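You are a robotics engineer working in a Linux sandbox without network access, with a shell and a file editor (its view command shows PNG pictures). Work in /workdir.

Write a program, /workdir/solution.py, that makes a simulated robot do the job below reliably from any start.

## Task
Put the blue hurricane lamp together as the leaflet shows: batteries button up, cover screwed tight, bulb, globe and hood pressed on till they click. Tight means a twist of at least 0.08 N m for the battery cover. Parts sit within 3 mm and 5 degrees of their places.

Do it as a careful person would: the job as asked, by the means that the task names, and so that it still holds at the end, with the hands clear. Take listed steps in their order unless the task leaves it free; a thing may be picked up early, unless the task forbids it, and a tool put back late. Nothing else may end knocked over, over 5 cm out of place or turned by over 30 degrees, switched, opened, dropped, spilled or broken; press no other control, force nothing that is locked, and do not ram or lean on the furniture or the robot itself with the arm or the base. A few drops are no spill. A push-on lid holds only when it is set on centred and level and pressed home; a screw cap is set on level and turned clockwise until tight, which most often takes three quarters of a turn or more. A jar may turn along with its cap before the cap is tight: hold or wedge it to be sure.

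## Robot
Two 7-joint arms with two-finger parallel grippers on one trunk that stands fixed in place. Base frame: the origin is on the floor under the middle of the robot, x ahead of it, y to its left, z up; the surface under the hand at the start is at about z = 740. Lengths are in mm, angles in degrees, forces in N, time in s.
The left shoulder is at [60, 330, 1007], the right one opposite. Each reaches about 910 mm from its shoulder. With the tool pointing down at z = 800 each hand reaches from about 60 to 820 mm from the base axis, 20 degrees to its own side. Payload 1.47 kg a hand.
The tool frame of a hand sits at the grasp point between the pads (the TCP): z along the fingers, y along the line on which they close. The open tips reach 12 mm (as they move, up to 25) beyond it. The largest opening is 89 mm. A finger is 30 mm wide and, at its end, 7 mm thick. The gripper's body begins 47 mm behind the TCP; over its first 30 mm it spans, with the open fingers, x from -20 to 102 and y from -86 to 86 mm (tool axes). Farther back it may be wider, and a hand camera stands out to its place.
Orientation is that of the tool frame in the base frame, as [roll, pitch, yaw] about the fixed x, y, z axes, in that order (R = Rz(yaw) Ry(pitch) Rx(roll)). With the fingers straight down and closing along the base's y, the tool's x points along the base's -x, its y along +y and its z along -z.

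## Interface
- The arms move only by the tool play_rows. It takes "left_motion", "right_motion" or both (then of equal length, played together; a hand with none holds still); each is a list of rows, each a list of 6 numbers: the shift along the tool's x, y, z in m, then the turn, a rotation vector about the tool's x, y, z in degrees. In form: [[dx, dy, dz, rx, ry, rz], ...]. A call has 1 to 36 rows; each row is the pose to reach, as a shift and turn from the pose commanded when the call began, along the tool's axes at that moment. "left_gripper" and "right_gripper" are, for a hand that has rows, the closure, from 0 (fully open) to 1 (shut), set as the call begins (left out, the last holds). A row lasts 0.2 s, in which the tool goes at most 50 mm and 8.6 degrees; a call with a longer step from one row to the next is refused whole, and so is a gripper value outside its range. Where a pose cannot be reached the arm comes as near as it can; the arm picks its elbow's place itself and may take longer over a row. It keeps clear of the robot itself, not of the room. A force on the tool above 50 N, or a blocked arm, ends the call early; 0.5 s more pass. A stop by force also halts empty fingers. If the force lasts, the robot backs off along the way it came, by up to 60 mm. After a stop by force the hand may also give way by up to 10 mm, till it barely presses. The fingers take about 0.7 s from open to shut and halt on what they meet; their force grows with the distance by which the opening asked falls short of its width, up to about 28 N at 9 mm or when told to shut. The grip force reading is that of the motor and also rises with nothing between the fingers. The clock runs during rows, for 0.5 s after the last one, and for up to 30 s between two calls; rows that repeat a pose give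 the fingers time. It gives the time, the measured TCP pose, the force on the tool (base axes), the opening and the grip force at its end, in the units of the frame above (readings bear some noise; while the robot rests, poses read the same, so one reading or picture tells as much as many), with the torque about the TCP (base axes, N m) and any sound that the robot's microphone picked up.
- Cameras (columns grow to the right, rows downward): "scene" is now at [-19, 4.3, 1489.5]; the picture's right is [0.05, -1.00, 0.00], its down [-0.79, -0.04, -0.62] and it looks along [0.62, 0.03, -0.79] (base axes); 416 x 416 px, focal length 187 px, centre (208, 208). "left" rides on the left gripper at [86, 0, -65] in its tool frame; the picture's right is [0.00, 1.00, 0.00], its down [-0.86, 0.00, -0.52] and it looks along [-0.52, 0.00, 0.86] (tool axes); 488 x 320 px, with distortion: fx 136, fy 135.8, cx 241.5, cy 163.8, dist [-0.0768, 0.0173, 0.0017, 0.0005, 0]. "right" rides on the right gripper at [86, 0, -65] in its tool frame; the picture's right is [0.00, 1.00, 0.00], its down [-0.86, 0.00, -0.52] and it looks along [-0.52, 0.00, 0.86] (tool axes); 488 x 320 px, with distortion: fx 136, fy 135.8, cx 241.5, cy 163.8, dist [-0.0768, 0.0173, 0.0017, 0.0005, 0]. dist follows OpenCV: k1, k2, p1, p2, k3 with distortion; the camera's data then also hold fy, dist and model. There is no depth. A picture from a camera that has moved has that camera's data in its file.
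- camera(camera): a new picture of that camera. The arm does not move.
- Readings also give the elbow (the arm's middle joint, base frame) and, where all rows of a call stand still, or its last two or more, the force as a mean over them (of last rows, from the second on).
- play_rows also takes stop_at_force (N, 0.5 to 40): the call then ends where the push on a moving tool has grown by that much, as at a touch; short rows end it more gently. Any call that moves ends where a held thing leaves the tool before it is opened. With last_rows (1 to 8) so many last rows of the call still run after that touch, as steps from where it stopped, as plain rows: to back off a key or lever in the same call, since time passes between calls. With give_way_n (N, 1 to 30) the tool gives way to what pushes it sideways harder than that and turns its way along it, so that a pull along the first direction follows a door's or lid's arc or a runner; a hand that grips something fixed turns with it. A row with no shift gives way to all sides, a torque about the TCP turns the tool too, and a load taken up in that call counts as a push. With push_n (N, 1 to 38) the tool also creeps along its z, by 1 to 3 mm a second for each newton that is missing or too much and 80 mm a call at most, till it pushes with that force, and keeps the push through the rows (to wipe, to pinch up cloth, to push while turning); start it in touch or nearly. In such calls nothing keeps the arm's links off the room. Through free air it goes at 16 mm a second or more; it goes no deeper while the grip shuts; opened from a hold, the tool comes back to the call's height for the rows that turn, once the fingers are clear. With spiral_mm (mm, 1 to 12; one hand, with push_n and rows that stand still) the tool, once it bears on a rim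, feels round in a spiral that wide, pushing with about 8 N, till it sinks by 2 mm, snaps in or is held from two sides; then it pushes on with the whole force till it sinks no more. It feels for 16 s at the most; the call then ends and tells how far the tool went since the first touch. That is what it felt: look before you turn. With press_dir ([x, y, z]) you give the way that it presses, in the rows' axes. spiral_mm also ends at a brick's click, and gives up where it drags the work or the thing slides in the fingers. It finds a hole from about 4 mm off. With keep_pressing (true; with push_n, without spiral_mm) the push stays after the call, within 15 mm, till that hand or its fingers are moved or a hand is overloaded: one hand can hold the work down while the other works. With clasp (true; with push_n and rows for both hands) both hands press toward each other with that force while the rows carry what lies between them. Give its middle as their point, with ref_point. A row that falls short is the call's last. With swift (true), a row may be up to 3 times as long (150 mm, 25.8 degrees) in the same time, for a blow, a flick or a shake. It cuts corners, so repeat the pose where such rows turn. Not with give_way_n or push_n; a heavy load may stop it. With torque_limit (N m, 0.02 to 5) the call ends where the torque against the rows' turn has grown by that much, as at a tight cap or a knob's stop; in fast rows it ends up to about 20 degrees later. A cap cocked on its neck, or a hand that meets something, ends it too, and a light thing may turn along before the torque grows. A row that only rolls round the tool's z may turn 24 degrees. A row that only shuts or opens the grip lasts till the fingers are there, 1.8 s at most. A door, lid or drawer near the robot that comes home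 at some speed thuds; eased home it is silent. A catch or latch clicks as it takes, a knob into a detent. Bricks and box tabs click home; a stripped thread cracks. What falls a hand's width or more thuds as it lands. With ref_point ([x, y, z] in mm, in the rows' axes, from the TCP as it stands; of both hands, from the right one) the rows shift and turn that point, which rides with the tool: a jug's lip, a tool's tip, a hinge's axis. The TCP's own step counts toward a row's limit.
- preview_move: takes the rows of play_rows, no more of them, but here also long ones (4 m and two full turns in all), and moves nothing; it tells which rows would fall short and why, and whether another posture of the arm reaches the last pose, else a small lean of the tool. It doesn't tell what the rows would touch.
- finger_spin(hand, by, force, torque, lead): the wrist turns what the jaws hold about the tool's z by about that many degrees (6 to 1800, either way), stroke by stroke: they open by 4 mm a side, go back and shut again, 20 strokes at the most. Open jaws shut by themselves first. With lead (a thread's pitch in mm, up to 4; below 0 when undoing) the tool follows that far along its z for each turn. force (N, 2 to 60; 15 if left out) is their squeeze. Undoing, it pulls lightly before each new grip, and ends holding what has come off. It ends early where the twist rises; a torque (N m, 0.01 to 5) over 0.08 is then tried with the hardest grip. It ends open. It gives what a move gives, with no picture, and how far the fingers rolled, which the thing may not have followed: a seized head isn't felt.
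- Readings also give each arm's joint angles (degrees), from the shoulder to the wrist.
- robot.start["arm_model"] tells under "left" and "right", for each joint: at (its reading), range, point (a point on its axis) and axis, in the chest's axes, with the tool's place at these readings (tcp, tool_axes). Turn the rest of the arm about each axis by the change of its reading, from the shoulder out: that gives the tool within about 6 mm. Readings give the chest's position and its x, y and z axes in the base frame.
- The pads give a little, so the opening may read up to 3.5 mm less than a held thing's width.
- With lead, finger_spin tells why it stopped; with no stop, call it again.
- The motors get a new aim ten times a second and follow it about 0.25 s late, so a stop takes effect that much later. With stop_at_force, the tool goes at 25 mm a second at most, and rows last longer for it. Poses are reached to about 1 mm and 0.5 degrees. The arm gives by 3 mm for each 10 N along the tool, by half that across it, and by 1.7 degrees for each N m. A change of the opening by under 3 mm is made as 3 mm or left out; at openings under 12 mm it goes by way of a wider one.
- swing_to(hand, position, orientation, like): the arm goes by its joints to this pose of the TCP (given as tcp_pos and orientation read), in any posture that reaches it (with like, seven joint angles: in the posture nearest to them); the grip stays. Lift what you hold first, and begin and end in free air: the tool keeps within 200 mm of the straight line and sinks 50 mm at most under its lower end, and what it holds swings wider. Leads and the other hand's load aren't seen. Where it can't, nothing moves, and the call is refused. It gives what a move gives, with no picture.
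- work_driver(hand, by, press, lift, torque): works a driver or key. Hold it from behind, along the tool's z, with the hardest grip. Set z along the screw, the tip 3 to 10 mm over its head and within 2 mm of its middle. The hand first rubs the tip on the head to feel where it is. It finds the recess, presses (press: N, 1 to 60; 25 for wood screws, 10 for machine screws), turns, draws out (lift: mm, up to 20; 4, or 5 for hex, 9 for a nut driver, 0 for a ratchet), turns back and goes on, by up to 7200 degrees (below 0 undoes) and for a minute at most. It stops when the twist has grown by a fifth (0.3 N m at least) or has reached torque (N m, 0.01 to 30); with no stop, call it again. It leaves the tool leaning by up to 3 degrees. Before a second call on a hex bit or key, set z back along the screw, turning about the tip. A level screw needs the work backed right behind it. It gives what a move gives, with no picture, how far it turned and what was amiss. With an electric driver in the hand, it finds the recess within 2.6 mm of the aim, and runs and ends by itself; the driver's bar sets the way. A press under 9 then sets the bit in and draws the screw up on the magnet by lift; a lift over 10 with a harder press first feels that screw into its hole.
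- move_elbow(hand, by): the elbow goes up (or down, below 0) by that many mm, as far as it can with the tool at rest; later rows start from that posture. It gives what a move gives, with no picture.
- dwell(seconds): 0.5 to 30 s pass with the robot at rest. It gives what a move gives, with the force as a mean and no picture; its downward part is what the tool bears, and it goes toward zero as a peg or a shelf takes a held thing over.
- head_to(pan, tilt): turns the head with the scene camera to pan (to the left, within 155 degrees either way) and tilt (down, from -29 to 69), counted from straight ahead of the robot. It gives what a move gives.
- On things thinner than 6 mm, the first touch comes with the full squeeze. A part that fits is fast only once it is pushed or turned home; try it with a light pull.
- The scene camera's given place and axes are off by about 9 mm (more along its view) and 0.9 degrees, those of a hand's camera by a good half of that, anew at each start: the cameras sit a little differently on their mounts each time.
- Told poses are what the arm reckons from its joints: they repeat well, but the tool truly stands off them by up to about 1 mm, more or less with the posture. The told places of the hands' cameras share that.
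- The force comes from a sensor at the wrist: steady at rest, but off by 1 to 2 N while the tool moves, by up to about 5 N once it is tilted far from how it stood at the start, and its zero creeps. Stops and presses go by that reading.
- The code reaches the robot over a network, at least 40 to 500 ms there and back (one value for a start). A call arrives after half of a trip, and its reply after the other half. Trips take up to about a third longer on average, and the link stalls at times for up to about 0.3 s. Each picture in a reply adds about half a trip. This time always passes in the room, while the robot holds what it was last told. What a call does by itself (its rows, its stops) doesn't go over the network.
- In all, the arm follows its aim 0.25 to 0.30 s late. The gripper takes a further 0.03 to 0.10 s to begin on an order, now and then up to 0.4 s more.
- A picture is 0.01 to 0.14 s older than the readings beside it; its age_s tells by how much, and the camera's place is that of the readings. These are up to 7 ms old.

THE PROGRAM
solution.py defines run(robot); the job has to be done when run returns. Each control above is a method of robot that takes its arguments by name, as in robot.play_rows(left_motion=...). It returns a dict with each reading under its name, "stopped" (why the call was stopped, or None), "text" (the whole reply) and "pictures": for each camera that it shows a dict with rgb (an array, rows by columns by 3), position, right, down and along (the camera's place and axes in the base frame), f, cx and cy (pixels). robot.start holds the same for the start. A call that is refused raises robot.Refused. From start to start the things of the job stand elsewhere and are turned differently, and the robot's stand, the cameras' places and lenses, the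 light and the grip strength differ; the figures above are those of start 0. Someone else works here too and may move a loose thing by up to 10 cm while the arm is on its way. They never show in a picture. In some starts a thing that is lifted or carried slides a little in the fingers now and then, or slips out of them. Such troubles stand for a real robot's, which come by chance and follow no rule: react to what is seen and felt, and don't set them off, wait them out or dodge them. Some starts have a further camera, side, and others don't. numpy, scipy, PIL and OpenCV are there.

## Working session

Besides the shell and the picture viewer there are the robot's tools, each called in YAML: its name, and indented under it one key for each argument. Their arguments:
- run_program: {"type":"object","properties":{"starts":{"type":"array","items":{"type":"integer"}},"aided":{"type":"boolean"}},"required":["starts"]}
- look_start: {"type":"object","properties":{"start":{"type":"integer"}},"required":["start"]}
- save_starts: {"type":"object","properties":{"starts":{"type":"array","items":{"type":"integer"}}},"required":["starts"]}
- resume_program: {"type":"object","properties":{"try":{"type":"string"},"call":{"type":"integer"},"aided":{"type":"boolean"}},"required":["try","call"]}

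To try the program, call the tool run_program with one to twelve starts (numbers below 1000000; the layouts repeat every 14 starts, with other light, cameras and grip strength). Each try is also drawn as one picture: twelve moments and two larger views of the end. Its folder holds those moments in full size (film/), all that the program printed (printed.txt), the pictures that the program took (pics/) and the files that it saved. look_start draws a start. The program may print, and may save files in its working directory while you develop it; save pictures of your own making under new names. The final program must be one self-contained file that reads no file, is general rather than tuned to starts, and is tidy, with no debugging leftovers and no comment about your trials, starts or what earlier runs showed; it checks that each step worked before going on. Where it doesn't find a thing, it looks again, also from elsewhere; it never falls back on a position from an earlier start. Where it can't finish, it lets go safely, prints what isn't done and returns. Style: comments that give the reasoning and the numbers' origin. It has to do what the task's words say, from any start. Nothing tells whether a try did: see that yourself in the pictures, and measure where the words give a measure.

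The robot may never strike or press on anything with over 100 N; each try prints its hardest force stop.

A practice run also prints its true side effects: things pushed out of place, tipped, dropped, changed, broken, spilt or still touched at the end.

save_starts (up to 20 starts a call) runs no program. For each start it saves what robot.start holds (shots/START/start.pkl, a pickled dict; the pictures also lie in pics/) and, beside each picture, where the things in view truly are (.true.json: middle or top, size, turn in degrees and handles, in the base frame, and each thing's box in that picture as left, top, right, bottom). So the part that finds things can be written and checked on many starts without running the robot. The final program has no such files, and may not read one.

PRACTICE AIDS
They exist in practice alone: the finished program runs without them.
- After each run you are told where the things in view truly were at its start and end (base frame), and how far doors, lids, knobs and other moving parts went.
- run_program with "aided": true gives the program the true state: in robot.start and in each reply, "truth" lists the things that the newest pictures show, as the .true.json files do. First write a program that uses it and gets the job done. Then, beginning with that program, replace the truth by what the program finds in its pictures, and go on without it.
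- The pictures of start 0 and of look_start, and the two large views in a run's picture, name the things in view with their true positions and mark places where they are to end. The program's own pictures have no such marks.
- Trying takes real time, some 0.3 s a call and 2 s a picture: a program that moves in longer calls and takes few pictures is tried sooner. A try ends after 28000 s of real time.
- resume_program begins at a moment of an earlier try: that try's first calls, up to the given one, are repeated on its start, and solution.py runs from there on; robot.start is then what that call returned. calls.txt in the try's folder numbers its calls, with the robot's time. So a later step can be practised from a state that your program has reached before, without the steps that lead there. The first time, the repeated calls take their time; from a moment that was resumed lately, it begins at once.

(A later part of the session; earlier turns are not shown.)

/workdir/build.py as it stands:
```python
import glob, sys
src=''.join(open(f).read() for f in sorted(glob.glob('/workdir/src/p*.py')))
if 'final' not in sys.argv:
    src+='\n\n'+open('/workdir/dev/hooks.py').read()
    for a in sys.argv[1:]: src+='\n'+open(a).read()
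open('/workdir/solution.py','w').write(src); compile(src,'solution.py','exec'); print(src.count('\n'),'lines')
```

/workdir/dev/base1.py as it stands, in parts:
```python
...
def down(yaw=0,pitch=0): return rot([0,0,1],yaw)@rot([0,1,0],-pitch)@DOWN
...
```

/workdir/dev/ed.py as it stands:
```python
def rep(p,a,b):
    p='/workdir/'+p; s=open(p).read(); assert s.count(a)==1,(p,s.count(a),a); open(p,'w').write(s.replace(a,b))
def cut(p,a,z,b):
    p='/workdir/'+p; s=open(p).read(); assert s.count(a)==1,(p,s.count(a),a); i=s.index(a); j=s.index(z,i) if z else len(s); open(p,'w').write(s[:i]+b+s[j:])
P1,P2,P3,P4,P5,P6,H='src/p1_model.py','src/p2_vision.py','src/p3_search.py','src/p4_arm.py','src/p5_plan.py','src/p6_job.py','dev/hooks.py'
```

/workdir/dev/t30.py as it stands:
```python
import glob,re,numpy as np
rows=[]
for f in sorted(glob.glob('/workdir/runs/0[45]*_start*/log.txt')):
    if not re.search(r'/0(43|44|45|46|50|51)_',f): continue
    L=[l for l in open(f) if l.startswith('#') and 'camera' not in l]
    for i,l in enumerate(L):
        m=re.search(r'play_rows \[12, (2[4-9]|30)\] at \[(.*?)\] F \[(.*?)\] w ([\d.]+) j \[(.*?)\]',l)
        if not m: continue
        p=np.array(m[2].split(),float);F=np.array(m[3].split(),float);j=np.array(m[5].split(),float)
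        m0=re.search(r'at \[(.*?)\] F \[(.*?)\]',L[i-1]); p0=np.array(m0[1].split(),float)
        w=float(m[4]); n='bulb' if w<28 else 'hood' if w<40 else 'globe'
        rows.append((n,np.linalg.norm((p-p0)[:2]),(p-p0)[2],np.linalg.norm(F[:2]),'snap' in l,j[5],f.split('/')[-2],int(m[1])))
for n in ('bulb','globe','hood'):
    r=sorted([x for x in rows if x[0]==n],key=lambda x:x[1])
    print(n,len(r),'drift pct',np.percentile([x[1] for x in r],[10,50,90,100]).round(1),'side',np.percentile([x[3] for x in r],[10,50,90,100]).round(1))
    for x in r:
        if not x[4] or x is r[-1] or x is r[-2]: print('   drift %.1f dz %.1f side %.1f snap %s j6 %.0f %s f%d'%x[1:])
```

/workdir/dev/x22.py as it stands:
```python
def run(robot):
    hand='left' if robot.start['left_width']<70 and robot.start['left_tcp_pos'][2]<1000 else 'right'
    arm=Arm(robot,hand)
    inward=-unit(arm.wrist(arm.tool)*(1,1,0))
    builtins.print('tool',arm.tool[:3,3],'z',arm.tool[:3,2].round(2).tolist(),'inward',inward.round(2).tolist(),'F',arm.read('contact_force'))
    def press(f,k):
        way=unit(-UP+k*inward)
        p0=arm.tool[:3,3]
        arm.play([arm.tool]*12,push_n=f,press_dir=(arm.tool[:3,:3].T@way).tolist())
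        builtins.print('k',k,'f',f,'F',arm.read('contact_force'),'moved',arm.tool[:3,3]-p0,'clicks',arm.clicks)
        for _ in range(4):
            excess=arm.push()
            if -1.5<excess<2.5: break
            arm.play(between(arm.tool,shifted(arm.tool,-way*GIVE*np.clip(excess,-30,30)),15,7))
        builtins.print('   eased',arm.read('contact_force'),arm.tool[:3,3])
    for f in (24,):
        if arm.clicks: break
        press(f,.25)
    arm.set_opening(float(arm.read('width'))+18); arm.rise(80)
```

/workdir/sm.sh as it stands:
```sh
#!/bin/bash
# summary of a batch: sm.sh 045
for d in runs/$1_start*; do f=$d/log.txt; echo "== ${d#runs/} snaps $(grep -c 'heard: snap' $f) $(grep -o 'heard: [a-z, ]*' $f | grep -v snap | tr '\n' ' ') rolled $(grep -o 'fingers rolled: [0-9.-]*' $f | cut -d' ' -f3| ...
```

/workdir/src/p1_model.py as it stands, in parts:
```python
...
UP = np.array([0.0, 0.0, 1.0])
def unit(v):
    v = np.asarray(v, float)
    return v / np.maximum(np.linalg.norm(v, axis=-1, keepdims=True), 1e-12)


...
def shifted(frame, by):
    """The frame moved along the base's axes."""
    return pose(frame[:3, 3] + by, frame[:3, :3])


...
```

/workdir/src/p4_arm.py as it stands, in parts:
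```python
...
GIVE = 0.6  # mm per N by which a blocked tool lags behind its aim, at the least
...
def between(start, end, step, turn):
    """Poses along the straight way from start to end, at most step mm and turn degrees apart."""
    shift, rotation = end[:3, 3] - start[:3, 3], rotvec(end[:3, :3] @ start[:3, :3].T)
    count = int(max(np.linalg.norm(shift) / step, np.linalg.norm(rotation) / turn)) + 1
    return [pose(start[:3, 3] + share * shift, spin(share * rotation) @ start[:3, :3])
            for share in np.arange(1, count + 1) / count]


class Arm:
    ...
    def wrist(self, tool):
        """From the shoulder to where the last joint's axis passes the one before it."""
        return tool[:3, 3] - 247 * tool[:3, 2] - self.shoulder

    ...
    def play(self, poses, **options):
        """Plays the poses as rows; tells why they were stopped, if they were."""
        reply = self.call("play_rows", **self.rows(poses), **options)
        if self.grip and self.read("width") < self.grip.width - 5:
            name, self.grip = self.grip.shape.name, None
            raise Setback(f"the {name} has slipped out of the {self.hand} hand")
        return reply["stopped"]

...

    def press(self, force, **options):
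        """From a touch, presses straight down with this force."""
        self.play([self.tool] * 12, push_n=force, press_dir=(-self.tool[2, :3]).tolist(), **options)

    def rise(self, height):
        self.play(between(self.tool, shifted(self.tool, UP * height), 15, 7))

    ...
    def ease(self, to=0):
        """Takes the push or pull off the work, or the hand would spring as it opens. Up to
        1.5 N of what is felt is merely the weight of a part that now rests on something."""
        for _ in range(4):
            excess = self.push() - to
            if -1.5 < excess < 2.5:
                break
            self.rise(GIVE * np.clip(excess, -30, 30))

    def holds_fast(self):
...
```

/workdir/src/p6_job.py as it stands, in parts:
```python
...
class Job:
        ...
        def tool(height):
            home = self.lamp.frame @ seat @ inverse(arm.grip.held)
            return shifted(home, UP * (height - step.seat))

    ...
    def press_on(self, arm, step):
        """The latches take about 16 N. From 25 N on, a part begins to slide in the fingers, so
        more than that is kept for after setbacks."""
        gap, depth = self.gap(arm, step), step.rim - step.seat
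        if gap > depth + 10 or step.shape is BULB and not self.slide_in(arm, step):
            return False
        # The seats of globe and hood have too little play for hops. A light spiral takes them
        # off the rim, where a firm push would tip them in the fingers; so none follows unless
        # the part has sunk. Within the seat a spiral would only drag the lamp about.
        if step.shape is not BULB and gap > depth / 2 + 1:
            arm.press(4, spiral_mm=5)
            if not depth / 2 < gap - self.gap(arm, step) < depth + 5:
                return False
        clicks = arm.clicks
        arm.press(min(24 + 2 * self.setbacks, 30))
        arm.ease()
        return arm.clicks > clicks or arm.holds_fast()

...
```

resume_program:
  try: "051_start41042"
  call: 281

```text
start 41042: the program ran to its end; ended at 616 s after 6 calls; force stops 0; side effects: none; picture: runs/056_start41042/film.png
truly, at the start (base frame, mm): lamp base middle [562.0, 77.0, 760.0], turned -18.0 degrees; yellow battery middle [408.0, 273.0, 770.0], turned 144.0 degrees; yellow battery middle [598.0, 328.0, 770.0], turned 155.0 degrees; yellow battery middle [614.0, 202.0, 770.0], turned 41.0 degrees; battery cover middle [430.0, -75.0, 773.0], turned -37.0 degrees; lamp bulb middle [762.0, -113.0, 751.0], turned -31.0 degrees; lamp globe middle [415.0, 155.0, 769.0], turned 134.0 degrees; lamp hood middle [622.0, -88.0, 763.0], turned 2.0 degrees; bulb holder middle [680.0, 40.0, 748.0], turned -90.0 degrees; driftwood stick middle [590.0, 505.0, 747.0], turned 1.0 degrees
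truly, at the end (base frame, mm): lamp base middle [563.0, 82.0, 760.0], turned -34.0 degrees; yellow battery middle [575.0, 100.0, 777.0], turned -146.0 degrees; yellow battery middle [542.0, 84.0, 777.0], turned 147.0 degrees; yellow battery middle [573.0, 62.0, 777.0], turned -23.0 degrees; battery cover middle [563.0, 82.0, 803.0], turned -98.0 degrees; lamp bulb middle [563.0, 82.0, 850.0], turned 70.0 degrees; lamp globe middle [415.0, 155.0, 769.0], turned 134.0 degrees; lamp hood middle [622.0, -88.0, 763.0], turned 2.0 degrees; bulb holder middle [680.0, 40.0, 748.0], turned -90.0 degrees; leaflet middle [844.0, 185.0, 873.0], turned -89.0 degrees
tool [576.1 101.  867.1] z [-0.39, -0.65, -0.65] inward [-0.99, 0.11, -0.0] F [-0.4 -0.4  0.3]
k 0.25 f 24 F [-3.2 -3.5 25.6] moved [-2.7 -2.7 -3.4] clicks 1
   eased [-2.5 -4.   0.3] [573.3  98.1 864. ]
```

resume_program:
  try: "046_start20016"
  call: 239

```text
start 20016: the program ran to its end; ended at 535 s after 8 calls; force stops 0; side effects: none; picture: runs/057_start20016/film.png
truly, at the start (base frame, mm): lamp base middle [580.0, 66.0, 760.0], turned 83.0 degrees; yellow battery middle [453.0, 61.0, 770.0], turned 54.0 degrees; yellow battery middle [473.0, 208.0, 770.0], turned 161.0 degrees; yellow battery middle [557.0, 217.0, 770.0], turned 2.0 degrees; battery cover middle [441.0, -100.0, 773.0], turned -134.0 degrees; lamp bulb middle [689.0, -47.0, 751.0], turned -81.0 degrees; lamp globe middle [676.0, 239.0, 782.0], turned -28.0 degrees; lamp hood middle [637.0, -135.0, 763.0], turned -27.0 degrees
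truly, at the end (base frame, mm): lamp base middle [573.0, 74.0, 760.0], turned 72.0 degrees; battery cover middle [573.0, 74.0, 803.0], turned -122.0 degrees; lamp globe middle [577.0, 75.0, 860.0], turned 15.0 degrees; lamp hood middle [637.0, -135.0, 763.0], turned -27.0 degrees; bulb holder middle [680.0, 40.0, 748.0], turned -90.0 degrees; leaflet middle [880.0, 98.0, 873.0], turned -91.0 degrees
tool [582.4  75.  886.6] z [0.34, -0.03, -0.94] inward [-0.87, 0.49, -0.0] F [ 4.9 -4.8  5.3]
k 0.25 f 24 F [ 3.5 -3.1 22.9] moved [-0.7  0.2 -0.1] clicks 0
   eased [ 4.5 -4.1  2.3] [581.8  75.4 886.6]
```

```bash
cd /workdir && sed -i 's/for f in (24,):/for f in (10,12,14,16,18,20,22,24):/' dev/x22.py && python3 build.py dev/x22.py; grep -B2 "^#266 " runs/051_start41044/log.txt | cut -c1-150
```

```text
1514 lines
#264 475.5 r play_rows [15, 4] at [576.6  64.4 944.9] F [ 1.  -0.9 -1.3] w 33.7 j [ 21  21  18 104 -15  30  14] el 1263 ["stopped in row 11 (right han
#265 476.8 r play_rows [8, 4] at [576.5  64.8 944.8] F [ 0.4 -0.9 -1. ] w 33.7 j [ 21  21  18 104 -15  30  15] el 1263 ["stopped in row 4 (right hand)
#266 479.8 r play_rows [12, 24] at [578.1  66.1 943.1] F [-5.3 -7.3 22.6] w 33.7 j [ 21  21  18 105 -16  28  15] el 1263 ['heard: snap']
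```

resume_program:
  try: "051_start41038"
  call: 225

```text
start 41038: the program ran to its end; ended at 499 s after 35 calls; force stops 0; side effects: none; picture: runs/058_start41038/film.png
truly, at the start (base frame, mm): lamp base middle [661.0, -174.0, 760.0], turned -18.0 degrees; yellow battery middle [646.0, 158.0, 770.0], turned -115.0 degrees; yellow battery middle [580.0, 134.0, 770.0], turned -79.0 degrees; yellow battery middle [616.0, 241.0, 770.0], turned 77.0 degrees; battery cover middle [435.0, 129.0, 773.0], turned 108.0 degrees; lamp bulb middle [478.0, 283.0, 751.0], turned 80.0 degrees; lamp globe middle [561.0, 335.0, 769.0], turned -82.0 degrees; lamp hood middle [575.0, 24.0, 763.0], turned 137.0 degrees; bulb holder middle [680.0, 40.0, 748.0], turned -90.0 degrees
truly, at the end (base frame, mm): lamp base middle [662.0, -173.0, 760.0], turned -19.0 degrees; battery cover middle [662.0, -173.0, 803.0], turned 103.0 degrees; lamp bulb middle [662.0, -173.0, 850.0], turned 144.0 degrees; lamp globe middle [561.0, 335.0, 769.0], turned -82.0 degrees; lamp hood middle [575.0, 24.0, 763.0], turned 137.0 degrees; bulb holder middle [680.0, 40.0, 748.0], turned -90.0 degrees; leaflet middle [889.0, 100.0, 873.0], turned -90.0 degrees
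tool [ 645.5 -162.2  870.9] z [0.63, -0.44, -0.64] inward [-0.75, 0.66, -0.0] F [-0.3 -0.4  1.3]
k 0.25 f 10 F [-1.  -0.3 10.5] moved [-0.2  0.4 -0.5] clicks 0
   eased [-1.5 -0.7  1. ] [ 646.  -162.2  870.9]
k 0.25 f 12 F [-1.8 -0.3 12.6] moved [-0.6  0.4 -0.7] clicks 0
   eased [-0.2 -0.6  1.1] [ 646.  -161.8  870.8]
k 0.25 f 14 F [-0.8  0.3 14.2] moved [-0.5 -0.1 -0.9] clicks 0
   eased [-1.3 -0.2  2.2] [ 646.4 -162.3  871. ]
k 0.25 f 16 F [-2.5  1.  16.7] moved [-1.  -0.1 -2.1] clicks 1
   eased [-2.7  0.1  1.7] [ 645.8 -162.5  869.4]
```

resume_program:
  try: "051_start41044"
  call: 211

```text
start 41044: the program ran to its end; ended at 456 s after 40 calls; force stops 0; side effects: none; picture: runs/059_start41044/film.png
truly, at the start (base frame, mm): lamp base middle [580.0, 66.0, 760.0], turned 83.0 degrees; yellow battery middle [453.0, 61.0, 770.0], turned 54.0 degrees; yellow battery middle [473.0, 208.0, 770.0], turned 161.0 degrees; yellow battery middle [557.0, 217.0, 770.0], turned 2.0 degrees; battery cover middle [441.0, -100.0, 773.0], turned -134.0 degrees; lamp bulb middle [689.0, -47.0, 751.0], turned -81.0 degrees; lamp globe middle [676.0, 239.0, 782.0], turned -28.0 degrees; lamp hood middle [637.0, -135.0, 763.0], turned -27.0 degrees; bulb holder middle [680.0, 40.0, 748.0], turned -90.0 degrees
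truly, at the end (base frame, mm): lamp base middle [582.0, 68.0, 760.0], turned 81.0 degrees; battery cover middle [582.0, 68.0, 803.0], turned -101.0 degrees; lamp bulb middle [582.0, 68.0, 850.0], turned -139.0 degrees; lamp globe middle [582.0, 68.0, 856.0], turned -38.0 degrees; lamp hood middle [637.0, -135.0, 763.0], turned -27.0 degrees; bulb holder middle [680.0, 40.0, 748.0], turned -90.0 degrees; leaflet middle [880.0, 98.0, 873.0], turned -91.0 degrees
tool [580.5  69.1 892.3] z [0.29, -0.14, -0.95] inward [-0.89, 0.45, -0.0] F [0.  0.5 1.3]
k 0.25 f 10 F [-1.2  0.9  9.9] moved [-0.5 -0.2 -0.5] clicks 0
   eased [ 0.7 -0.1  1. ] [580.3  68.8 892.3]
k 0.25 f 12 F [-2.2  1.7 12.8] moved [-0.1  0.  -0.6] clicks 0
   eased [0.4 0.2 1. ] [580.4  68.6 892.3]
k 0.25 f 14 F [-1.4  0.9 15. ] moved [-0.6  0.2 -0.6] clicks 0
   eased [0.5 0.2 1.4] [580.2  68.4 892.1]
k 0.25 f 16 F [-2.   1.  16.5] moved [-0.5  0.2 -0.7] clicks 0
   eased [0.3 0.1 1.3] [580.4  68.4 892.1]
k 0.25 f 18 F [-2.2  1.4 18.6] moved [-0.3 -0.3 -0.7] clicks 0
   eased [ 0.5 -0.2 -0.2] [580.8  68.3 893.1]
k 0.25 f 20 F [-4.7  3.6 22.2] moved [-0.9  0.8 -2.6] clicks 1
   eased [-1.3  2.2  1.1] [580.3  69.2 890.6]
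```

resume_program:
  try: "051_start41044"
  call: 265

```text
start 41044: the program ran to its end; ended at 534 s after 46 calls; force stops 0; side effects: none; picture: runs/060_start41044/film.png
truly, at the start (base frame, mm): lamp base middle [580.0, 66.0, 760.0], turned 83.0 degrees; yellow battery middle [453.0, 61.0, 770.0], turned 54.0 degrees; yellow battery middle [473.0, 208.0, 770.0], turned 161.0 degrees; yellow battery middle [557.0, 217.0, 770.0], turned 2.0 degrees; battery cover middle [441.0, -100.0, 773.0], turned -134.0 degrees; lamp bulb middle [689.0, -47.0, 751.0], turned -81.0 degrees; lamp globe middle [676.0, 239.0, 782.0], turned -28.0 degrees; lamp hood middle [637.0, -135.0, 763.0], turned -27.0 degrees; bulb holder middle [680.0, 40.0, 748.0], turned -90.0 degrees
truly, at the end (base frame, mm): lamp base middle [581.0, 69.0, 760.0], turned 81.0 degrees; battery cover middle [581.0, 69.0, 803.0], turned -102.0 degrees; lamp bulb middle [581.0, 69.0, 850.0], turned -139.0 degrees; lamp globe middle [581.0, 69.0, 856.0], turned -41.0 degrees; lamp hood middle [581.0, 69.0, 914.0], turned -8.0 degrees; bulb holder middle [680.0, 40.0, 748.0], turned -90.0 degrees; leaflet middle [880.0, 98.0, 873.0], turned -91.0 degrees; driftwood stick middle [590.0, 505.0, 747.0], turned 1.0 degrees; driftwood stick middle [600.0, 565.0, 747.0], turned -2.0 degrees; driftwood stick middle [620.0, 625.0, 747.0], turned -2.0 degrees
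tool [576.7  64.9 944.8] z [0.36, 0.24, -0.9] inward [-0.79, -0.62, -0.0] F [ 0.4 -0.9 -1. ]
k 0.25 f 10 F [ 0.6 -0.8  8.8] moved [-0.2 -0.3 -0.2] clicks 0
   eased [ 0.9 -0.6  2.1] [576.6  64.9 944.7]
k 0.25 f 12 F [ 1.5 -0.9 11.3] moved [-0.3 -0.2 -0.2] clicks 0
   eased [ 1.4 -0.2  1.4] [576.4  64.8 944.7]
k 0.25 f 14 F [ 0.5 -2.  14.5] moved [-0.1  0.2 -0.4] clicks 0
   eased [ 1.1 -1.2  2.2] [576.5  65.1 944.6]
k 0.25 f 16 F [ 1.5 -1.1 16.4] moved [-0.4 -0.4 -0.4] clicks 0
   eased [ 0.3 -1.   1.7] [576.7  65.2 944.7]
k 0.25 f 18 F [ 0.8 -1.5 18.8] moved [-0.4 -0.1 -0.5] clicks 0
   eased [ 0.  -1.8  1.6] [576.9  65.5 944.6]
k 0.25 f 20 F [ 1.  -1.8 20. ] moved [-0.6 -0.7 -1.6] clicks 1
   eased [-0.8 -1.6  1.9] [576.8  65.1 943.2]
```

```bash
cd /workdir && cp -r src src_v3 && cat > dev/e.py <<'EOF'
from ed import *
cut(P4,'    def press(self, force, **options):','    def rise(self, height):','''    def downward(self):
        """The aim for a push that acts straight down. Under load the arm bends away from its
        shoulder by a quarter of what it gives, which would tilt the part in the fingers."""
        return unit(-UP - 0.25 * unit(self.wrist(self.tool) * (1, 1, 0)))

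    def press(self, force, way, **options):
        """From a touch, presses this way with this force."""
        self.play([self.tool] * 12, push_n=force, press_dir=(way @ self.tool[:3, :3]).tolist(),
                  **options)

''')
rep(P4,'''            self.rise(GIVE * np.clip(excess, -30, 30))
''','''            back = -self.downward() * GIVE * np.clip(excess, -30, 30)
            self.play(between(self.tool, shifted(self.tool, back), 15, 7))
''')
rep(P6,'''        """The latches take about 16 N. From 25 N on, a part begins to slide in the fingers, so
        more than that is kept for after setbacks."""''','''        """The latches take 16 to 20 N. From 25 N on, a part begins to slide in the fingers, so
        more than that is kept for after setbacks."""''')
rep(P6,'arm.press(4, spiral_mm=5)','arm.press(4, -UP, spiral_mm=5)')
rep(P6,'arm.press(min(24 + 2 * self.setbacks, 30))','arm.press(min(24 + self.setbacks, 30), arm.downward())')
EOF
cd dev && python3 e.py && cd .. && python3 build.py
```

```text
1501 lines
```

run_program:
  starts: [52048,52049,52050,52051,52052,52053,52054,52055,52056,52057,52058,52059]

```text
start 52048: the program ran to its end; ended at 391 s after 222 calls; force stops 0; side effects: none; picture: runs/061_start52048/film.png
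truly, at the start (base frame, mm): lamp base middle [580.0, 66.0, 760.0], turned 83.0 degrees; yellow battery middle [453.0, 61.0, 770.0], turned 54.0 degrees; yellow battery middle [473.0, 208.0, 770.0], turned 161.0 degrees; yellow battery middle [557.0, 217.0, 770.0], turned 2.0 degrees; battery cover middle [441.0, -100.0, 773.0], turned -134.0 degrees; lamp bulb middle [689.0, -47.0, 751.0], turned -81.0 degrees; lamp globe middle [676.0, 239.0, 782.0], turned -28.0 degrees; lamp hood middle [637.0, -135.0, 763.0], turned -27.0 degrees; bulb holder middle [680.0, 40.0, 748.0], turned -90.0 degrees
truly, at the end (base frame, mm): lamp base middle [580.0, 68.0, 760.0], turned 69.0 degrees; battery cover middle [580.0, 68.0, 803.0], turned -113.0 degrees; lamp bulb middle [580.0, 68.0, 850.0], turned -136.0 degrees; lamp globe middle [580.0, 68.0, 856.0], turned -33.0 degrees; lamp hood middle [580.0, 68.0, 914.0], turned -2.0 degrees; driftwood stick middle [590.0, 505.0, 747.0], turned 1.0 degrees; driftwood stick middle [600.0, 565.0, 747.0], turned -2.0 degrees; driftwood stick middle [620.0, 625.0, 747.0], turned -2.0 degrees
[222] The lamp is put together.
222 calls, clock 391.2, real 298s

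start 52049: the program ran to its end; ended at 443 s after 242 calls; force stops 0; side effects: none; picture: runs/061_start52049/film.png
truly, at the start (base frame, mm): lamp base middle [509.0, 51.0, 760.0], turned -25.0 degrees; yellow battery middle [717.0, 118.0, 770.0], turned 12.0 degrees; yellow battery middle [543.0, 248.0, 770.0], turned 82.0 degrees; yellow battery middle [642.0, 116.0, 770.0], turned -155.0 degrees; battery cover middle [491.0, -123.0, 773.0], turned 51.0 degrees; lamp bulb middle [785.0, 118.0, 751.0], turned -138.0 degrees; lamp globe middle [647.0, 270.0, 769.0], turned 35.0 degrees; lamp hood middle [701.0, -89.0, 763.0], turned 33.0 degrees
truly, at the end (base frame, mm): lamp base middle [505.0, 50.0, 760.0], turned -38.0 degrees; yellow battery middle [518.0, 68.0, 777.0], turned -96.0 degrees; yellow battery middle [513.0, 30.0, 777.0], turned 29.0 degrees; yellow battery middle [484.0, 54.0, 777.0], turned -149.0 degrees; battery cover middle [505.0, 50.0, 803.0], turned 59.0 degrees; lamp bulb middle [505.0, 50.0, 850.0], turned -67.0 degrees; lamp globe middle [505.0, 50.0, 856.0], turned 52.0 degrees; lamp hood middle [505.0, 50.0, 914.0], turned 65.0 degrees; driftwood stick middle [640.0, 505.0, 747.0], turned 1.0 degrees; driftwood stick middle [650.0, 565.0, 747.0], turned -2.0 degrees
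[242] The lamp is put together.
242 calls, clock 442.8, real 319s

start 52050: the program ran to its end; ended at 750 s after 349 calls; force stops 0; side effects: none; picture: runs/061_start52050/film.png
truly, at the start (base frame, mm): lamp base middle [536.0, 85.0, 760.0], turned 109.0 degrees; yellow battery middle [565.0, 371.0, 770.0], turned 157.0 degrees; yellow battery middle [485.0, 270.0, 770.0], turned -41.0 degrees; yellow battery middle [583.0, 240.0, 770.0], turned -102.0 degrees; battery cover middle [565.0, -103.0, 773.0], turned 64.0 degrees; lamp bulb middle [742.0, 36.0, 751.0], turned -49.0 degrees; lamp globe middle [703.0, 250.0, 769.0], turned -33.0 degrees; lamp hood middle [707.0, -86.0, 763.0], turned 49.0 degrees; driftwood stick middle [590.0, 505.0, 747.0], turned 1.0 degrees; driftwood stick middle [600.0, 565.0, 747.0], turned -2.0 degrees; bulb holder middle [680.0, 40.0, 748.0], turned -90.0 degrees
truly, at the end (base frame, mm): lamp base middle [534.0, 85.0, 760.0], turned 100.0 degrees; yellow battery middle [542.0, 104.0, 777.0], turned 98.0 degrees; yellow battery middle [513.0, 81.0, 777.0], turned -1.0 degrees; yellow battery middle [548.0, 69.0, 777.0], turned -174.0 degrees; battery cover middle [534.0, 85.0, 803.0], turned 94.0 degrees; lamp bulb middle [534.0, 85.0, 850.0], turned -86.0 degrees; lamp globe middle [534.0, 85.0, 856.0], turned -110.0 degrees; lamp hood middle [534.0, 85.0, 914.0], turned 72.0 degrees; driftwood stick middle [590.0, 505.0, 747.0], turned 1.0 degrees; driftwood stick middle [600.0, 565.0, 747.0], turned -2.0 degrees; driftwood stick middle [620.0, 625.0, 747.0], turned -2.0 degrees
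[35] Setback: the battery is no longer where it was.
[81] Setback: the battery has slipped out of the left hand.
[349] The lamp is put together.
349 calls, clock 749.6, real 483s

start 52051: the program ran to its end; ended at 464 s after 243 calls; force stops 0; side effects: none; picture: runs/061_start52051/film.png
truly, at the start (base frame, mm): lamp base middle [556.0, 117.0, 760.0], turned 12.0 degrees; yellow battery middle [397.0, 104.0, 770.0], turned 157.0 degrees; yellow battery middle [751.0, 33.0, 770.0], turned -25.0 degrees; yellow battery middle [559.0, 233.0, 770.0], turned -14.0 degrees; battery cover middle [468.0, -105.0, 773.0], turned 106.0 degrees; lamp bulb middle [671.0, 220.0, 751.0], turned -85.0 degrees; lamp globe middle [707.0, 304.0, 769.0], turned -128.0 degrees; lamp hood middle [668.0, -124.0, 763.0], turned -47.0 degrees; bulb holder middle [680.0, 40.0, 748.0], turned -90.0 degrees; driftwood stick middle [590.0, 505.0, 747.0], turned 1.0 degrees
truly, at the end (base frame, mm): lamp base middle [556.0, 122.0, 760.0], turned -3.0 degrees; battery cover middle [556.0, 122.0, 803.0], turned 121.0 degrees; lamp bulb middle [556.0, 122.0, 850.0], turned 65.0 degrees; lamp globe middle [556.0, 122.0, 856.0], turned 74.0 degrees; lamp hood middle [556.0, 122.0, 914.0], turned -19.0 degrees; driftwood stick middle [590.0, 505.0, 747.0], turned 1.0 degrees; driftwood stick middle [600.0, 565.0, 747.0], turned -2.0 degrees; driftwood stick middle [620.0, 625.0, 747.0], turned -2.0 degrees
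[243] The lamp is put together.
243 calls, clock 464.1, real 328s

start 52052: the program ran to its end; ended at 479 s after 238 calls; force stops 0; side effects: none; picture: runs/061_start52052/film.png
truly, at the start (base frame, mm): lamp base middle [535.0, 66.0, 760.0], turned -145.0 degrees; yellow battery middle [353.0, 275.0, 770.0], turned -63.0 degrees; yellow battery middle [627.0, 339.0, 770.0], turned -43.0 degrees; yellow battery middle [489.0, 260.0, 770.0], turned 31.0 degrees; battery cover middle [468.0, -112.0, 773.0], turned -151.0 degrees; lamp bulb middle [423.0, 132.0, 751.0], turned -55.0 degrees; lamp globe middle [590.0, 216.0, 769.0], turned 7.0 degrees; lamp hood middle [671.0, -108.0, 763.0], turned 119.0 degrees; bulb holder middle [680.0, 40.0, 748.0], turned -90.0 degrees; driftwood stick middle [590.0, 505.0, 747.0], turned 1.0 degrees; driftwood stick middle [600.0, 565.0, 747.0], turned -2.0 degrees
truly, at the end (base frame, mm): lamp base middle [534.0, 70.0, 760.0], turned -160.0 degrees; yellow battery middle [549.0, 87.0, 777.0], turned -118.0 degrees; yellow battery middle [513.0, 74.0, 777.0], turned -52.0 degrees; yellow battery middle [542.0, 49.0, 777.0], turned -24.0 degrees; battery cover middle [534.0, 70.0, 803.0], turned -132.0 degrees; lamp bulb middle [534.0, 70.0, 850.0], turned -82.0 degrees; lamp globe middle [534.0, 70.0, 856.0], turned 78.0 degrees; lamp hood middle [534.0, 70.0, 914.0], turned 137.0 degrees; driftwood stick middle [590.0, 505.0, 747.0], turned 1.0 degrees; driftwood stick middle [600.0, 565.0, 747.0], turned -2.0 degrees; driftwood stick middle [620.0, 625.0, 747.0], turned -2.0 degrees
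[238] The lamp is put together.
238 calls, clock 478.8, real 342s

start 52053: the program ran to its end; ended at 489 s after 242 calls; force stops 0; side effects: none; picture: runs/061_start52053/film.png
truly, at the start (base frame, mm): lamp base middle [514.0, 150.0, 760.0], turned 21.0 degrees; yellow battery middle [802.0, 117.0, 770.0], turned -146.0 degrees; yellow battery middle [665.0, 203.0, 770.0], turned -34.0 degrees; yellow battery middle [594.0, 280.0, 770.0], turned 163.0 degrees; battery cover middle [483.0, -11.0, 773.0], turned -134.0 degrees; lamp bulb middle [781.0, -133.0, 751.0], turned -3.0 degrees; lamp globe middle [646.0, 60.0, 769.0], turned -14.0 degrees; lamp hood middle [628.0, -76.0, 763.0], turned -107.0 degrees; driftwood stick middle [640.0, 505.0, 747.0], turned 1.0 degrees; bulb holder middle [730.0, 40.0, 748.0], turned -90.0 degrees; driftwood stick middle [650.0, 565.0, 747.0], turned -2.0 degrees
truly, at the end (base frame, mm): lamp base middle [514.0, 151.0, 760.0], turned 21.0 degrees; battery cover middle [514.0, 151.0, 803.0], turned -110.0 degrees; lamp bulb middle [514.0, 151.0, 850.0], turned -82.0 degrees; lamp globe middle [514.0, 151.0, 856.0], turned -106.0 degrees; lamp hood middle [514.0, 151.0, 914.0], turned -94.0 degrees; driftwood stick middle [640.0, 505.0, 747.0], turned 1.0 degrees; driftwood stick middle [650.0, 565.0, 747.0], turned -2.0 degrees
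[242] The lamp is put together.
242 calls, clock 488.6, real 358s

start 52054: the program ran to its end; ended at 413 s after 224 calls; force stops 0; side effects: none; picture: runs/061_start52054/film.png
truly, at the start (base frame, mm): lamp base middle [732.0, 268.0, 760.0], turned -138.0 degrees; yellow battery middle [558.0, 273.0, 770.0], turned 153.0 degrees; yellow battery middle [707.0, 416.0, 770.0], turned -104.0 degrees; yellow battery middle [415.0, 274.0, 770.0], turned 11.0 degrees; battery cover middle [629.0, 103.0, 773.0], turned 10.0 degrees; lamp bulb middle [516.0, 201.0, 751.0], turned -100.0 degrees; lamp globe middle [501.0, 86.0, 769.0], turned -48.0 degrees; lamp hood middle [747.0, 4.0, 763.0], turned -174.0 degrees; driftwood stick middle [640.0, 605.0, 747.0], turned 1.0 degrees; driftwood stick middle [650.0, 665.0, 747.0], turned -2.0 degrees; driftwood stick middle [670.0, 725.0, 747.0], turned -2.0 degrees
truly, at the end (base frame, mm): lamp base middle [731.0, 272.0, 760.0], turned -147.0 degrees; battery cover middle [731.0, 272.0, 803.0], turned -35.0 degrees; lamp globe middle [731.0, 272.0, 856.0], turned 171.0 degrees; lamp hood middle [731.0, 272.0, 914.0], turned -151.0 degrees; driftwood stick middle [640.0, 605.0, 747.0], turned 1.0 degrees
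[224] The lamp is put together.
224 calls, clock 412.7, real 294s

start 52055: the program ran to its end; ended at 481 s after 261 calls; force stops 0; side effects: none; picture: runs/061_start52055/film.png
truly, at the start (base frame, mm): lamp base middle [466.0, 452.0, 760.0], turned 160.0 degrees; yellow battery middle [607.0, 278.0, 770.0], turned 71.0 degrees; yellow battery middle [703.0, 52.0, 770.0], turned 14.0 degrees; yellow battery middle [419.0, 251.0, 770.0], turned 47.0 degrees; battery cover middle [524.0, 139.0, 773.0], turned -159.0 degrees; lamp bulb middle [793.0, 33.0, 751.0], turned 40.0 degrees; lamp globe middle [742.0, 250.0, 769.0], turned -21.0 degrees; lamp hood middle [606.0, -32.0, 763.0], turned -60.0 degrees; bulb holder middle [730.0, 140.0, 748.0], turned -90.0 degrees; driftwood stick middle [640.0, 605.0, 747.0], turned 1.0 degrees; driftwood stick middle [650.0, 665.0, 747.0], turned -2.0 degrees
truly, at the end (base frame, mm): lamp base middle [464.0, 454.0, 760.0], turned 144.0 degrees; battery cover middle [464.0, 454.0, 803.0], turned -119.0 degrees; lamp globe middle [464.0, 454.0, 856.0], turned -61.0 degrees; lamp hood middle [464.0, 454.0, 914.0], turned 9.0 degrees; driftwood stick middle [640.0, 605.0, 747.0], turned 1.0 degrees
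[261] The lamp is put together.
261 calls, clock 481.2, real 357s

start 52056: the program ran to its end; ended at 471 s after 269 calls; force stops 0; side effects: none; picture: runs/061_start52056/film.png
truly, at the start (base frame, mm): lamp base middle [661.0, -174.0, 760.0], turned -18.0 degrees; yellow battery middle [646.0, 158.0, 770.0], turned -115.0 degrees; yellow battery middle [580.0, 134.0, 770.0], turned -79.0 degrees; yellow battery middle [616.0, 241.0, 770.0], turned 77.0 degrees; battery cover middle [435.0, 129.0, 773.0], turned 108.0 degrees; lamp bulb middle [478.0, 283.0, 751.0], turned 80.0 degrees; lamp globe middle [561.0, 335.0, 769.0], turned -82.0 degrees; lamp hood middle [575.0, 24.0, 763.0], turned 137.0 degrees; bulb holder middle [680.0, 40.0, 748.0], turned -90.0 degrees
truly, at the end (base frame, mm): lamp base middle [661.0, -171.0, 760.0], turned -27.0 degrees; yellow battery middle [673.0, -188.0, 777.0], turned 112.0 degrees; yellow battery middle [640.0, -172.0, 777.0], turned -121.0 degrees; yellow battery middle [671.0, -152.0, 777.0], turned 65.0 degrees; battery cover middle [661.0, -171.0, 803.0], turned 39.0 degrees; lamp bulb middle [661.0, -171.0, 850.0], turned 134.0 degrees; lamp globe middle [661.0, -171.0, 856.0], turned 133.0 degrees; lamp hood middle [661.0, -171.0, 914.0], turned 121.0 degrees; driftwood stick middle [590.0, 505.0, 747.0], turned 1.0 degrees; driftwood stick middle [600.0, 565.0, 747.0], turned -2.0 degrees; driftwood stick middle [620.0, 625.0, 747.0], turned -2.0 degrees
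[269] The lamp is put together.
269 calls, clock 470.7, real 349s

start 52057: the program ran to its end; ended at 439 s after 236 calls; force stops 0; side effects: none; picture: runs/061_start52057/film.png
truly, at the start (base frame, mm): lamp base middle [560.0, 100.0, 760.0], turned -90.0 degrees; yellow battery middle [632.0, 228.0, 770.0], turned 72.0 degrees; yellow battery middle [515.0, 311.0, 770.0], turned -161.0 degrees; yellow battery middle [574.0, 301.0, 770.0], turned 60.0 degrees; battery cover middle [558.0, -71.0, 773.0], turned -84.0 degrees; lamp bulb middle [462.0, 149.0, 751.0], turned -148.0 degrees; lamp globe middle [661.0, 341.0, 769.0], turned -137.0 degrees; lamp hood middle [354.0, 52.0, 763.0], turned -20.0 degrees; driftwood stick middle [590.0, 505.0, 747.0], turned 1.0 degrees; bulb holder middle [680.0, 40.0, 748.0], turned -90.0 degrees; driftwood stick middle [600.0, 565.0, 747.0], turned -2.0 degrees
truly, at the end (base frame, mm): lamp base middle [559.0, 102.0, 760.0], turned -105.0 degrees; battery cover middle [559.0, 102.0, 803.0], turned -68.0 degrees; lamp globe middle [559.0, 102.0, 856.0], turned -160.0 degrees; lamp hood middle [559.0, 102.0, 914.0], turned 17.0 degrees; driftwood stick middle [590.0, 505.0, 747.0], turned 1.0 degrees; driftwood stick middle [600.0, 565.0, 747.0], turned -2.0 degrees; driftwood stick middle [620.0, 625.0, 747.0], turned -2.0 degrees
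[236] The lamp is put together.
236 calls, clock 438.9, real 326s

start 52058: the program ran to its end; ended at 651 s after 359 calls; force stops 0; side effects: none; picture: runs/061_start52058/film.png
truly, at the start (base frame, mm): lamp base middle [512.0, 67.0, 760.0], turned -127.0 degrees; yellow battery middle [502.0, 263.0, 770.0], turned 163.0 degrees; yellow battery middle [634.0, 71.0, 770.0], turned 42.0 degrees; yellow battery middle [711.0, 259.0, 770.0], turned 58.0 degrees; battery cover middle [572.0, -114.0, 773.0], turned 25.0 degrees; lamp bulb middle [821.0, 338.0, 751.0], turned -9.0 degrees; lamp globe middle [729.0, 134.0, 769.0], turned 40.0 degrees; lamp hood middle [777.0, -90.0, 763.0], turned 11.0 degrees
truly, at the end (base frame, mm): lamp base middle [509.0, 67.0, 760.0], turned -144.0 degrees; battery cover middle [509.0, 67.0, 803.0], turned 26.0 degrees; lamp globe middle [509.0, 67.0, 856.0], turned -127.0 degrees; lamp hood middle [509.0, 67.0, 914.0], turned 41.0 degrees
[125] Setback: neither hand can take the bulb as it lies.
[160] Setback: neither hand can take the bulb as it lies.
[359] The lamp is put together.
359 calls, clock 650.6, real 459s

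start 52059: the program ran to its end; ended at 440 s after 224 calls; force stops 0; side effects: none; picture: runs/061_start52059/film.png
truly, at the start (base frame, mm): lamp base middle [392.0, 124.0, 760.0], turned 100.0 degrees; yellow battery middle [667.0, 170.0, 770.0], turned -51.0 degrees; yellow battery middle [596.0, 53.0, 770.0], turned 1.0 degrees; yellow battery middle [390.0, 244.0, 770.0], turned 104.0 degrees; battery cover middle [458.0, -24.0, 773.0], turned -145.0 degrees; lamp bulb middle [715.0, -160.0, 751.0], turned -41.0 degrees; lamp globe middle [662.0, 326.0, 769.0], turned -165.0 degrees; lamp hood middle [622.0, -57.0, 763.0], turned 25.0 degrees; driftwood stick middle [590.0, 505.0, 747.0], turned 1.0 degrees; bulb holder middle [680.0, 40.0, 748.0], turned -90.0 degrees; driftwood stick middle [600.0, 565.0, 747.0], turned -2.0 degrees; driftwood stick middle [620.0, 625.0, 747.0], turned -2.0 degrees
truly, at the end (base frame, mm): lamp base middle [391.0, 123.0, 760.0], turned 92.0 degrees; yellow battery middle [401.0, 142.0, 777.0], turned -152.0 degrees; yellow battery middle [369.0, 122.0, 777.0], turned 47.0 degrees; battery cover middle [391.0, 123.0, 803.0], turned -119.0 degrees; lamp bulb middle [391.0, 123.0, 850.0], turned 159.0 degrees; lamp globe middle [391.0, 123.0, 856.0], turned -90.0 degrees; lamp hood middle [391.0, 123.0, 914.0], turned 38.0 degrees; driftwood stick middle [590.0, 505.0, 747.0], turned 1.0 degrees; driftwood stick middle [600.0, 565.0, 747.0], turned -2.0 degrees; driftwood stick middle [620.0, 625.0, 747.0], turned -2.0 degrees
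[224] The lamp is put together.
224 calls, clock 440.4, real 319s
```

```bash
cd /workdir; ./sm.sh 061; sed -i "s#/0(43|44|45|46|50|51)_#/'+__import__('sys').argv[1]+'_#; s#runs/0\[45\]\*_start#runs/0*_start#" dev/t30.py && python3 dev/t30.py 061; grep -v "^#.*play_rows\|swing_to\|^#.*camera" runs/061_start52058/log.txt | sed -n '/FASTEN cover/,/FASTEN bulb/p' | cut -c1-220
```

```text
== 061_start52048 snaps 3  rolled 712.0  
== 061_start52049 snaps 3  rolled 712.0  bulb 9.7>0.7|bulb 9.7>-0.9|
== 061_start52050 snaps 3  rolled 731.0  
== 061_start52051 snaps 3  rolled 679.0  
== 061_start52052 snaps 3  rolled 700.0  
== 061_start52053 snaps 3  rolled 687.0  battery 5.4>5.4|globe 6.1>-0.3|hood 9.4>1.5|
== 061_start52054 snaps 3  rolled 707.0  
== 061_start52055 snaps 3  rolled 703.0  
== 061_start52056 snaps 3  rolled 713.0  
== 061_start52057 snaps 3  rolled 689.0  
== 061_start52058 snaps 3  rolled 719.0  bulb 10.4>1.4|bulb 10.4>-1.5|
== 061_start52059 snaps 3  rolled 669.0  battery 30.9>-1.8|bulb 11.3>1.0|bulb 11.3>-0.6|globe 5.9>-1.4|
bulb 12 drift pct [0.3 0.5 1.6 2.2] side [1.4 2.3 5.2 5.9]
   drift 1.6 dz -2.0 side 3.1 snap True j6 26 061_start52049 f24
   drift 2.2 dz -3.2 side 5.3 snap True j6 28 061_start52058 f26
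globe 12 drift pct [0.4 0.5 1.1 1.1] side [1.7 2.8 4.6 4.9]
   drift 1.1 dz -2.3 side 2.7 snap True j6 96 061_start52059 f24
   drift 1.1 dz -2.0 side 0.1 snap True j6 -11 061_start52056 f24
hood 12 drift pct [0.2 0.5 0.8 0.9] side [1.4 2.2 3.2 4.9]
   drift 0.8 dz -1.7 side 1.9 snap True j6 28 061_start52053 f24
   drift 0.9 dz -2.5 side 2.6 snap True j6 58 061_start52057 f24
FASTEN cover gap 8.3 -> 0.7 True
PRINT Setback: neither hand can take the bulb as it lies.
  preview left 8 every row is in reach
  preview left 5 every row is in reach
  preview left 5 every row is in reach
  preview left 4 every row is in reach
  preview right 8 every row is in reach
  preview right 5 every row is in reach
  preview right 5 every row is in reach
  preview right 4 every row is in reach
SURVEY 7s cpu [array([-4.1,  1.7, -4.7,  0.1, -0.3, -0.5]), array([ 1.5, -4.2,  1. , -0.3,  0.4, -0.1])]
    base [508.9  68.  788. ] tilt 0 head -17
    hood [777.4 -88.7 763.5] tilt 0 head -126
    globe [728.7 135.2 769. ] tilt 90 head -49
    bulb [821.7 341.6 751.2] tilt 88 head 100
PRINT Setback: neither hand can take the bulb as it lies.
  preview left 8 every row is in reach
  preview left 5 every row is in reach
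  preview left 5 every row is in reach
  preview left 4 every row is in reach
  preview right 8 every row is in reach
  preview right 5 every row is in reach
  preview right 5 every row is in reach
  preview right 4 every row is in reach
SURVEY 6s cpu [array([-4.1,  1.7, -4.7,  0.1, -0.3, -0.5]), array([ 1.5, -4.2,  1. , -0.3,  0.4, -0.1])]
    base [508.9  68.1 788. ] tilt 0 head -1
    hood [777.5 -88.7 763.5] tilt 0 head -131
    globe [728.6 135.3 769. ] tilt 90 head -49
    bulb [821.8 341.5 751.2] tilt 88 head 100
  preview left 20 every row is in reach
CHOOSE bulb left grip 31 cost 0.8+3.1 pick [818.5 340.8 769.2] tw 11 put [437.1 -67.1 770.3] tw -97 1.2s
  sight bulb moved [-3.4 -4.4  0. ] -4.4 agree 0.70  mount [-4.1  1.7 -3.4]
  held bulb moved [-0.6  0.1 -0.6] [-0.2 -0.   0.3] agree 0.73  TRUEHELD 
  preview left 9 every row is in reach
  held bulb moved [1.2 0.1 1.4] [ 0.1  0.  -0.1] agree 0.72  TRUEHELD 
  preview right 15 every row is in reach
CHOOSE bulb right grip 1 cost 0.6+1.1 pick [460.6 -70.9 771.6] tw -49 put [489.8  63.  867. ] tw -40 0.1s
  sight bulb moved [-2.2 -3.9 -0. ] -1.7 agree 0.67  mount [ 1.5 -3.4  0.7]
  held bulb moved [0. 0. 0.] [0. 0. 0.] agree 0.36  TRUEHELD 
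  preview right 6 every row is in reach
  sight base moved [1.  0.2 0. ] 0.1 agree 0.82  mount [ 1.5 -3.4  0.7]
  held bulb moved [-0.2 -0.  -0.3] [-0.  0. -0.] agree 0.49  TRUEHELD 
  sight base moved [ 0.2 -0.   0. ] 0.3 agree 0.86  mount [ 1.5 -3.4  0.7]
  held bulb moved [ 0.3 -0.   0.2] [0. 0. 0.] agree 0.60  TRUEHELD 
FASTEN bulb gap 10.4 -> 1.4 True
```

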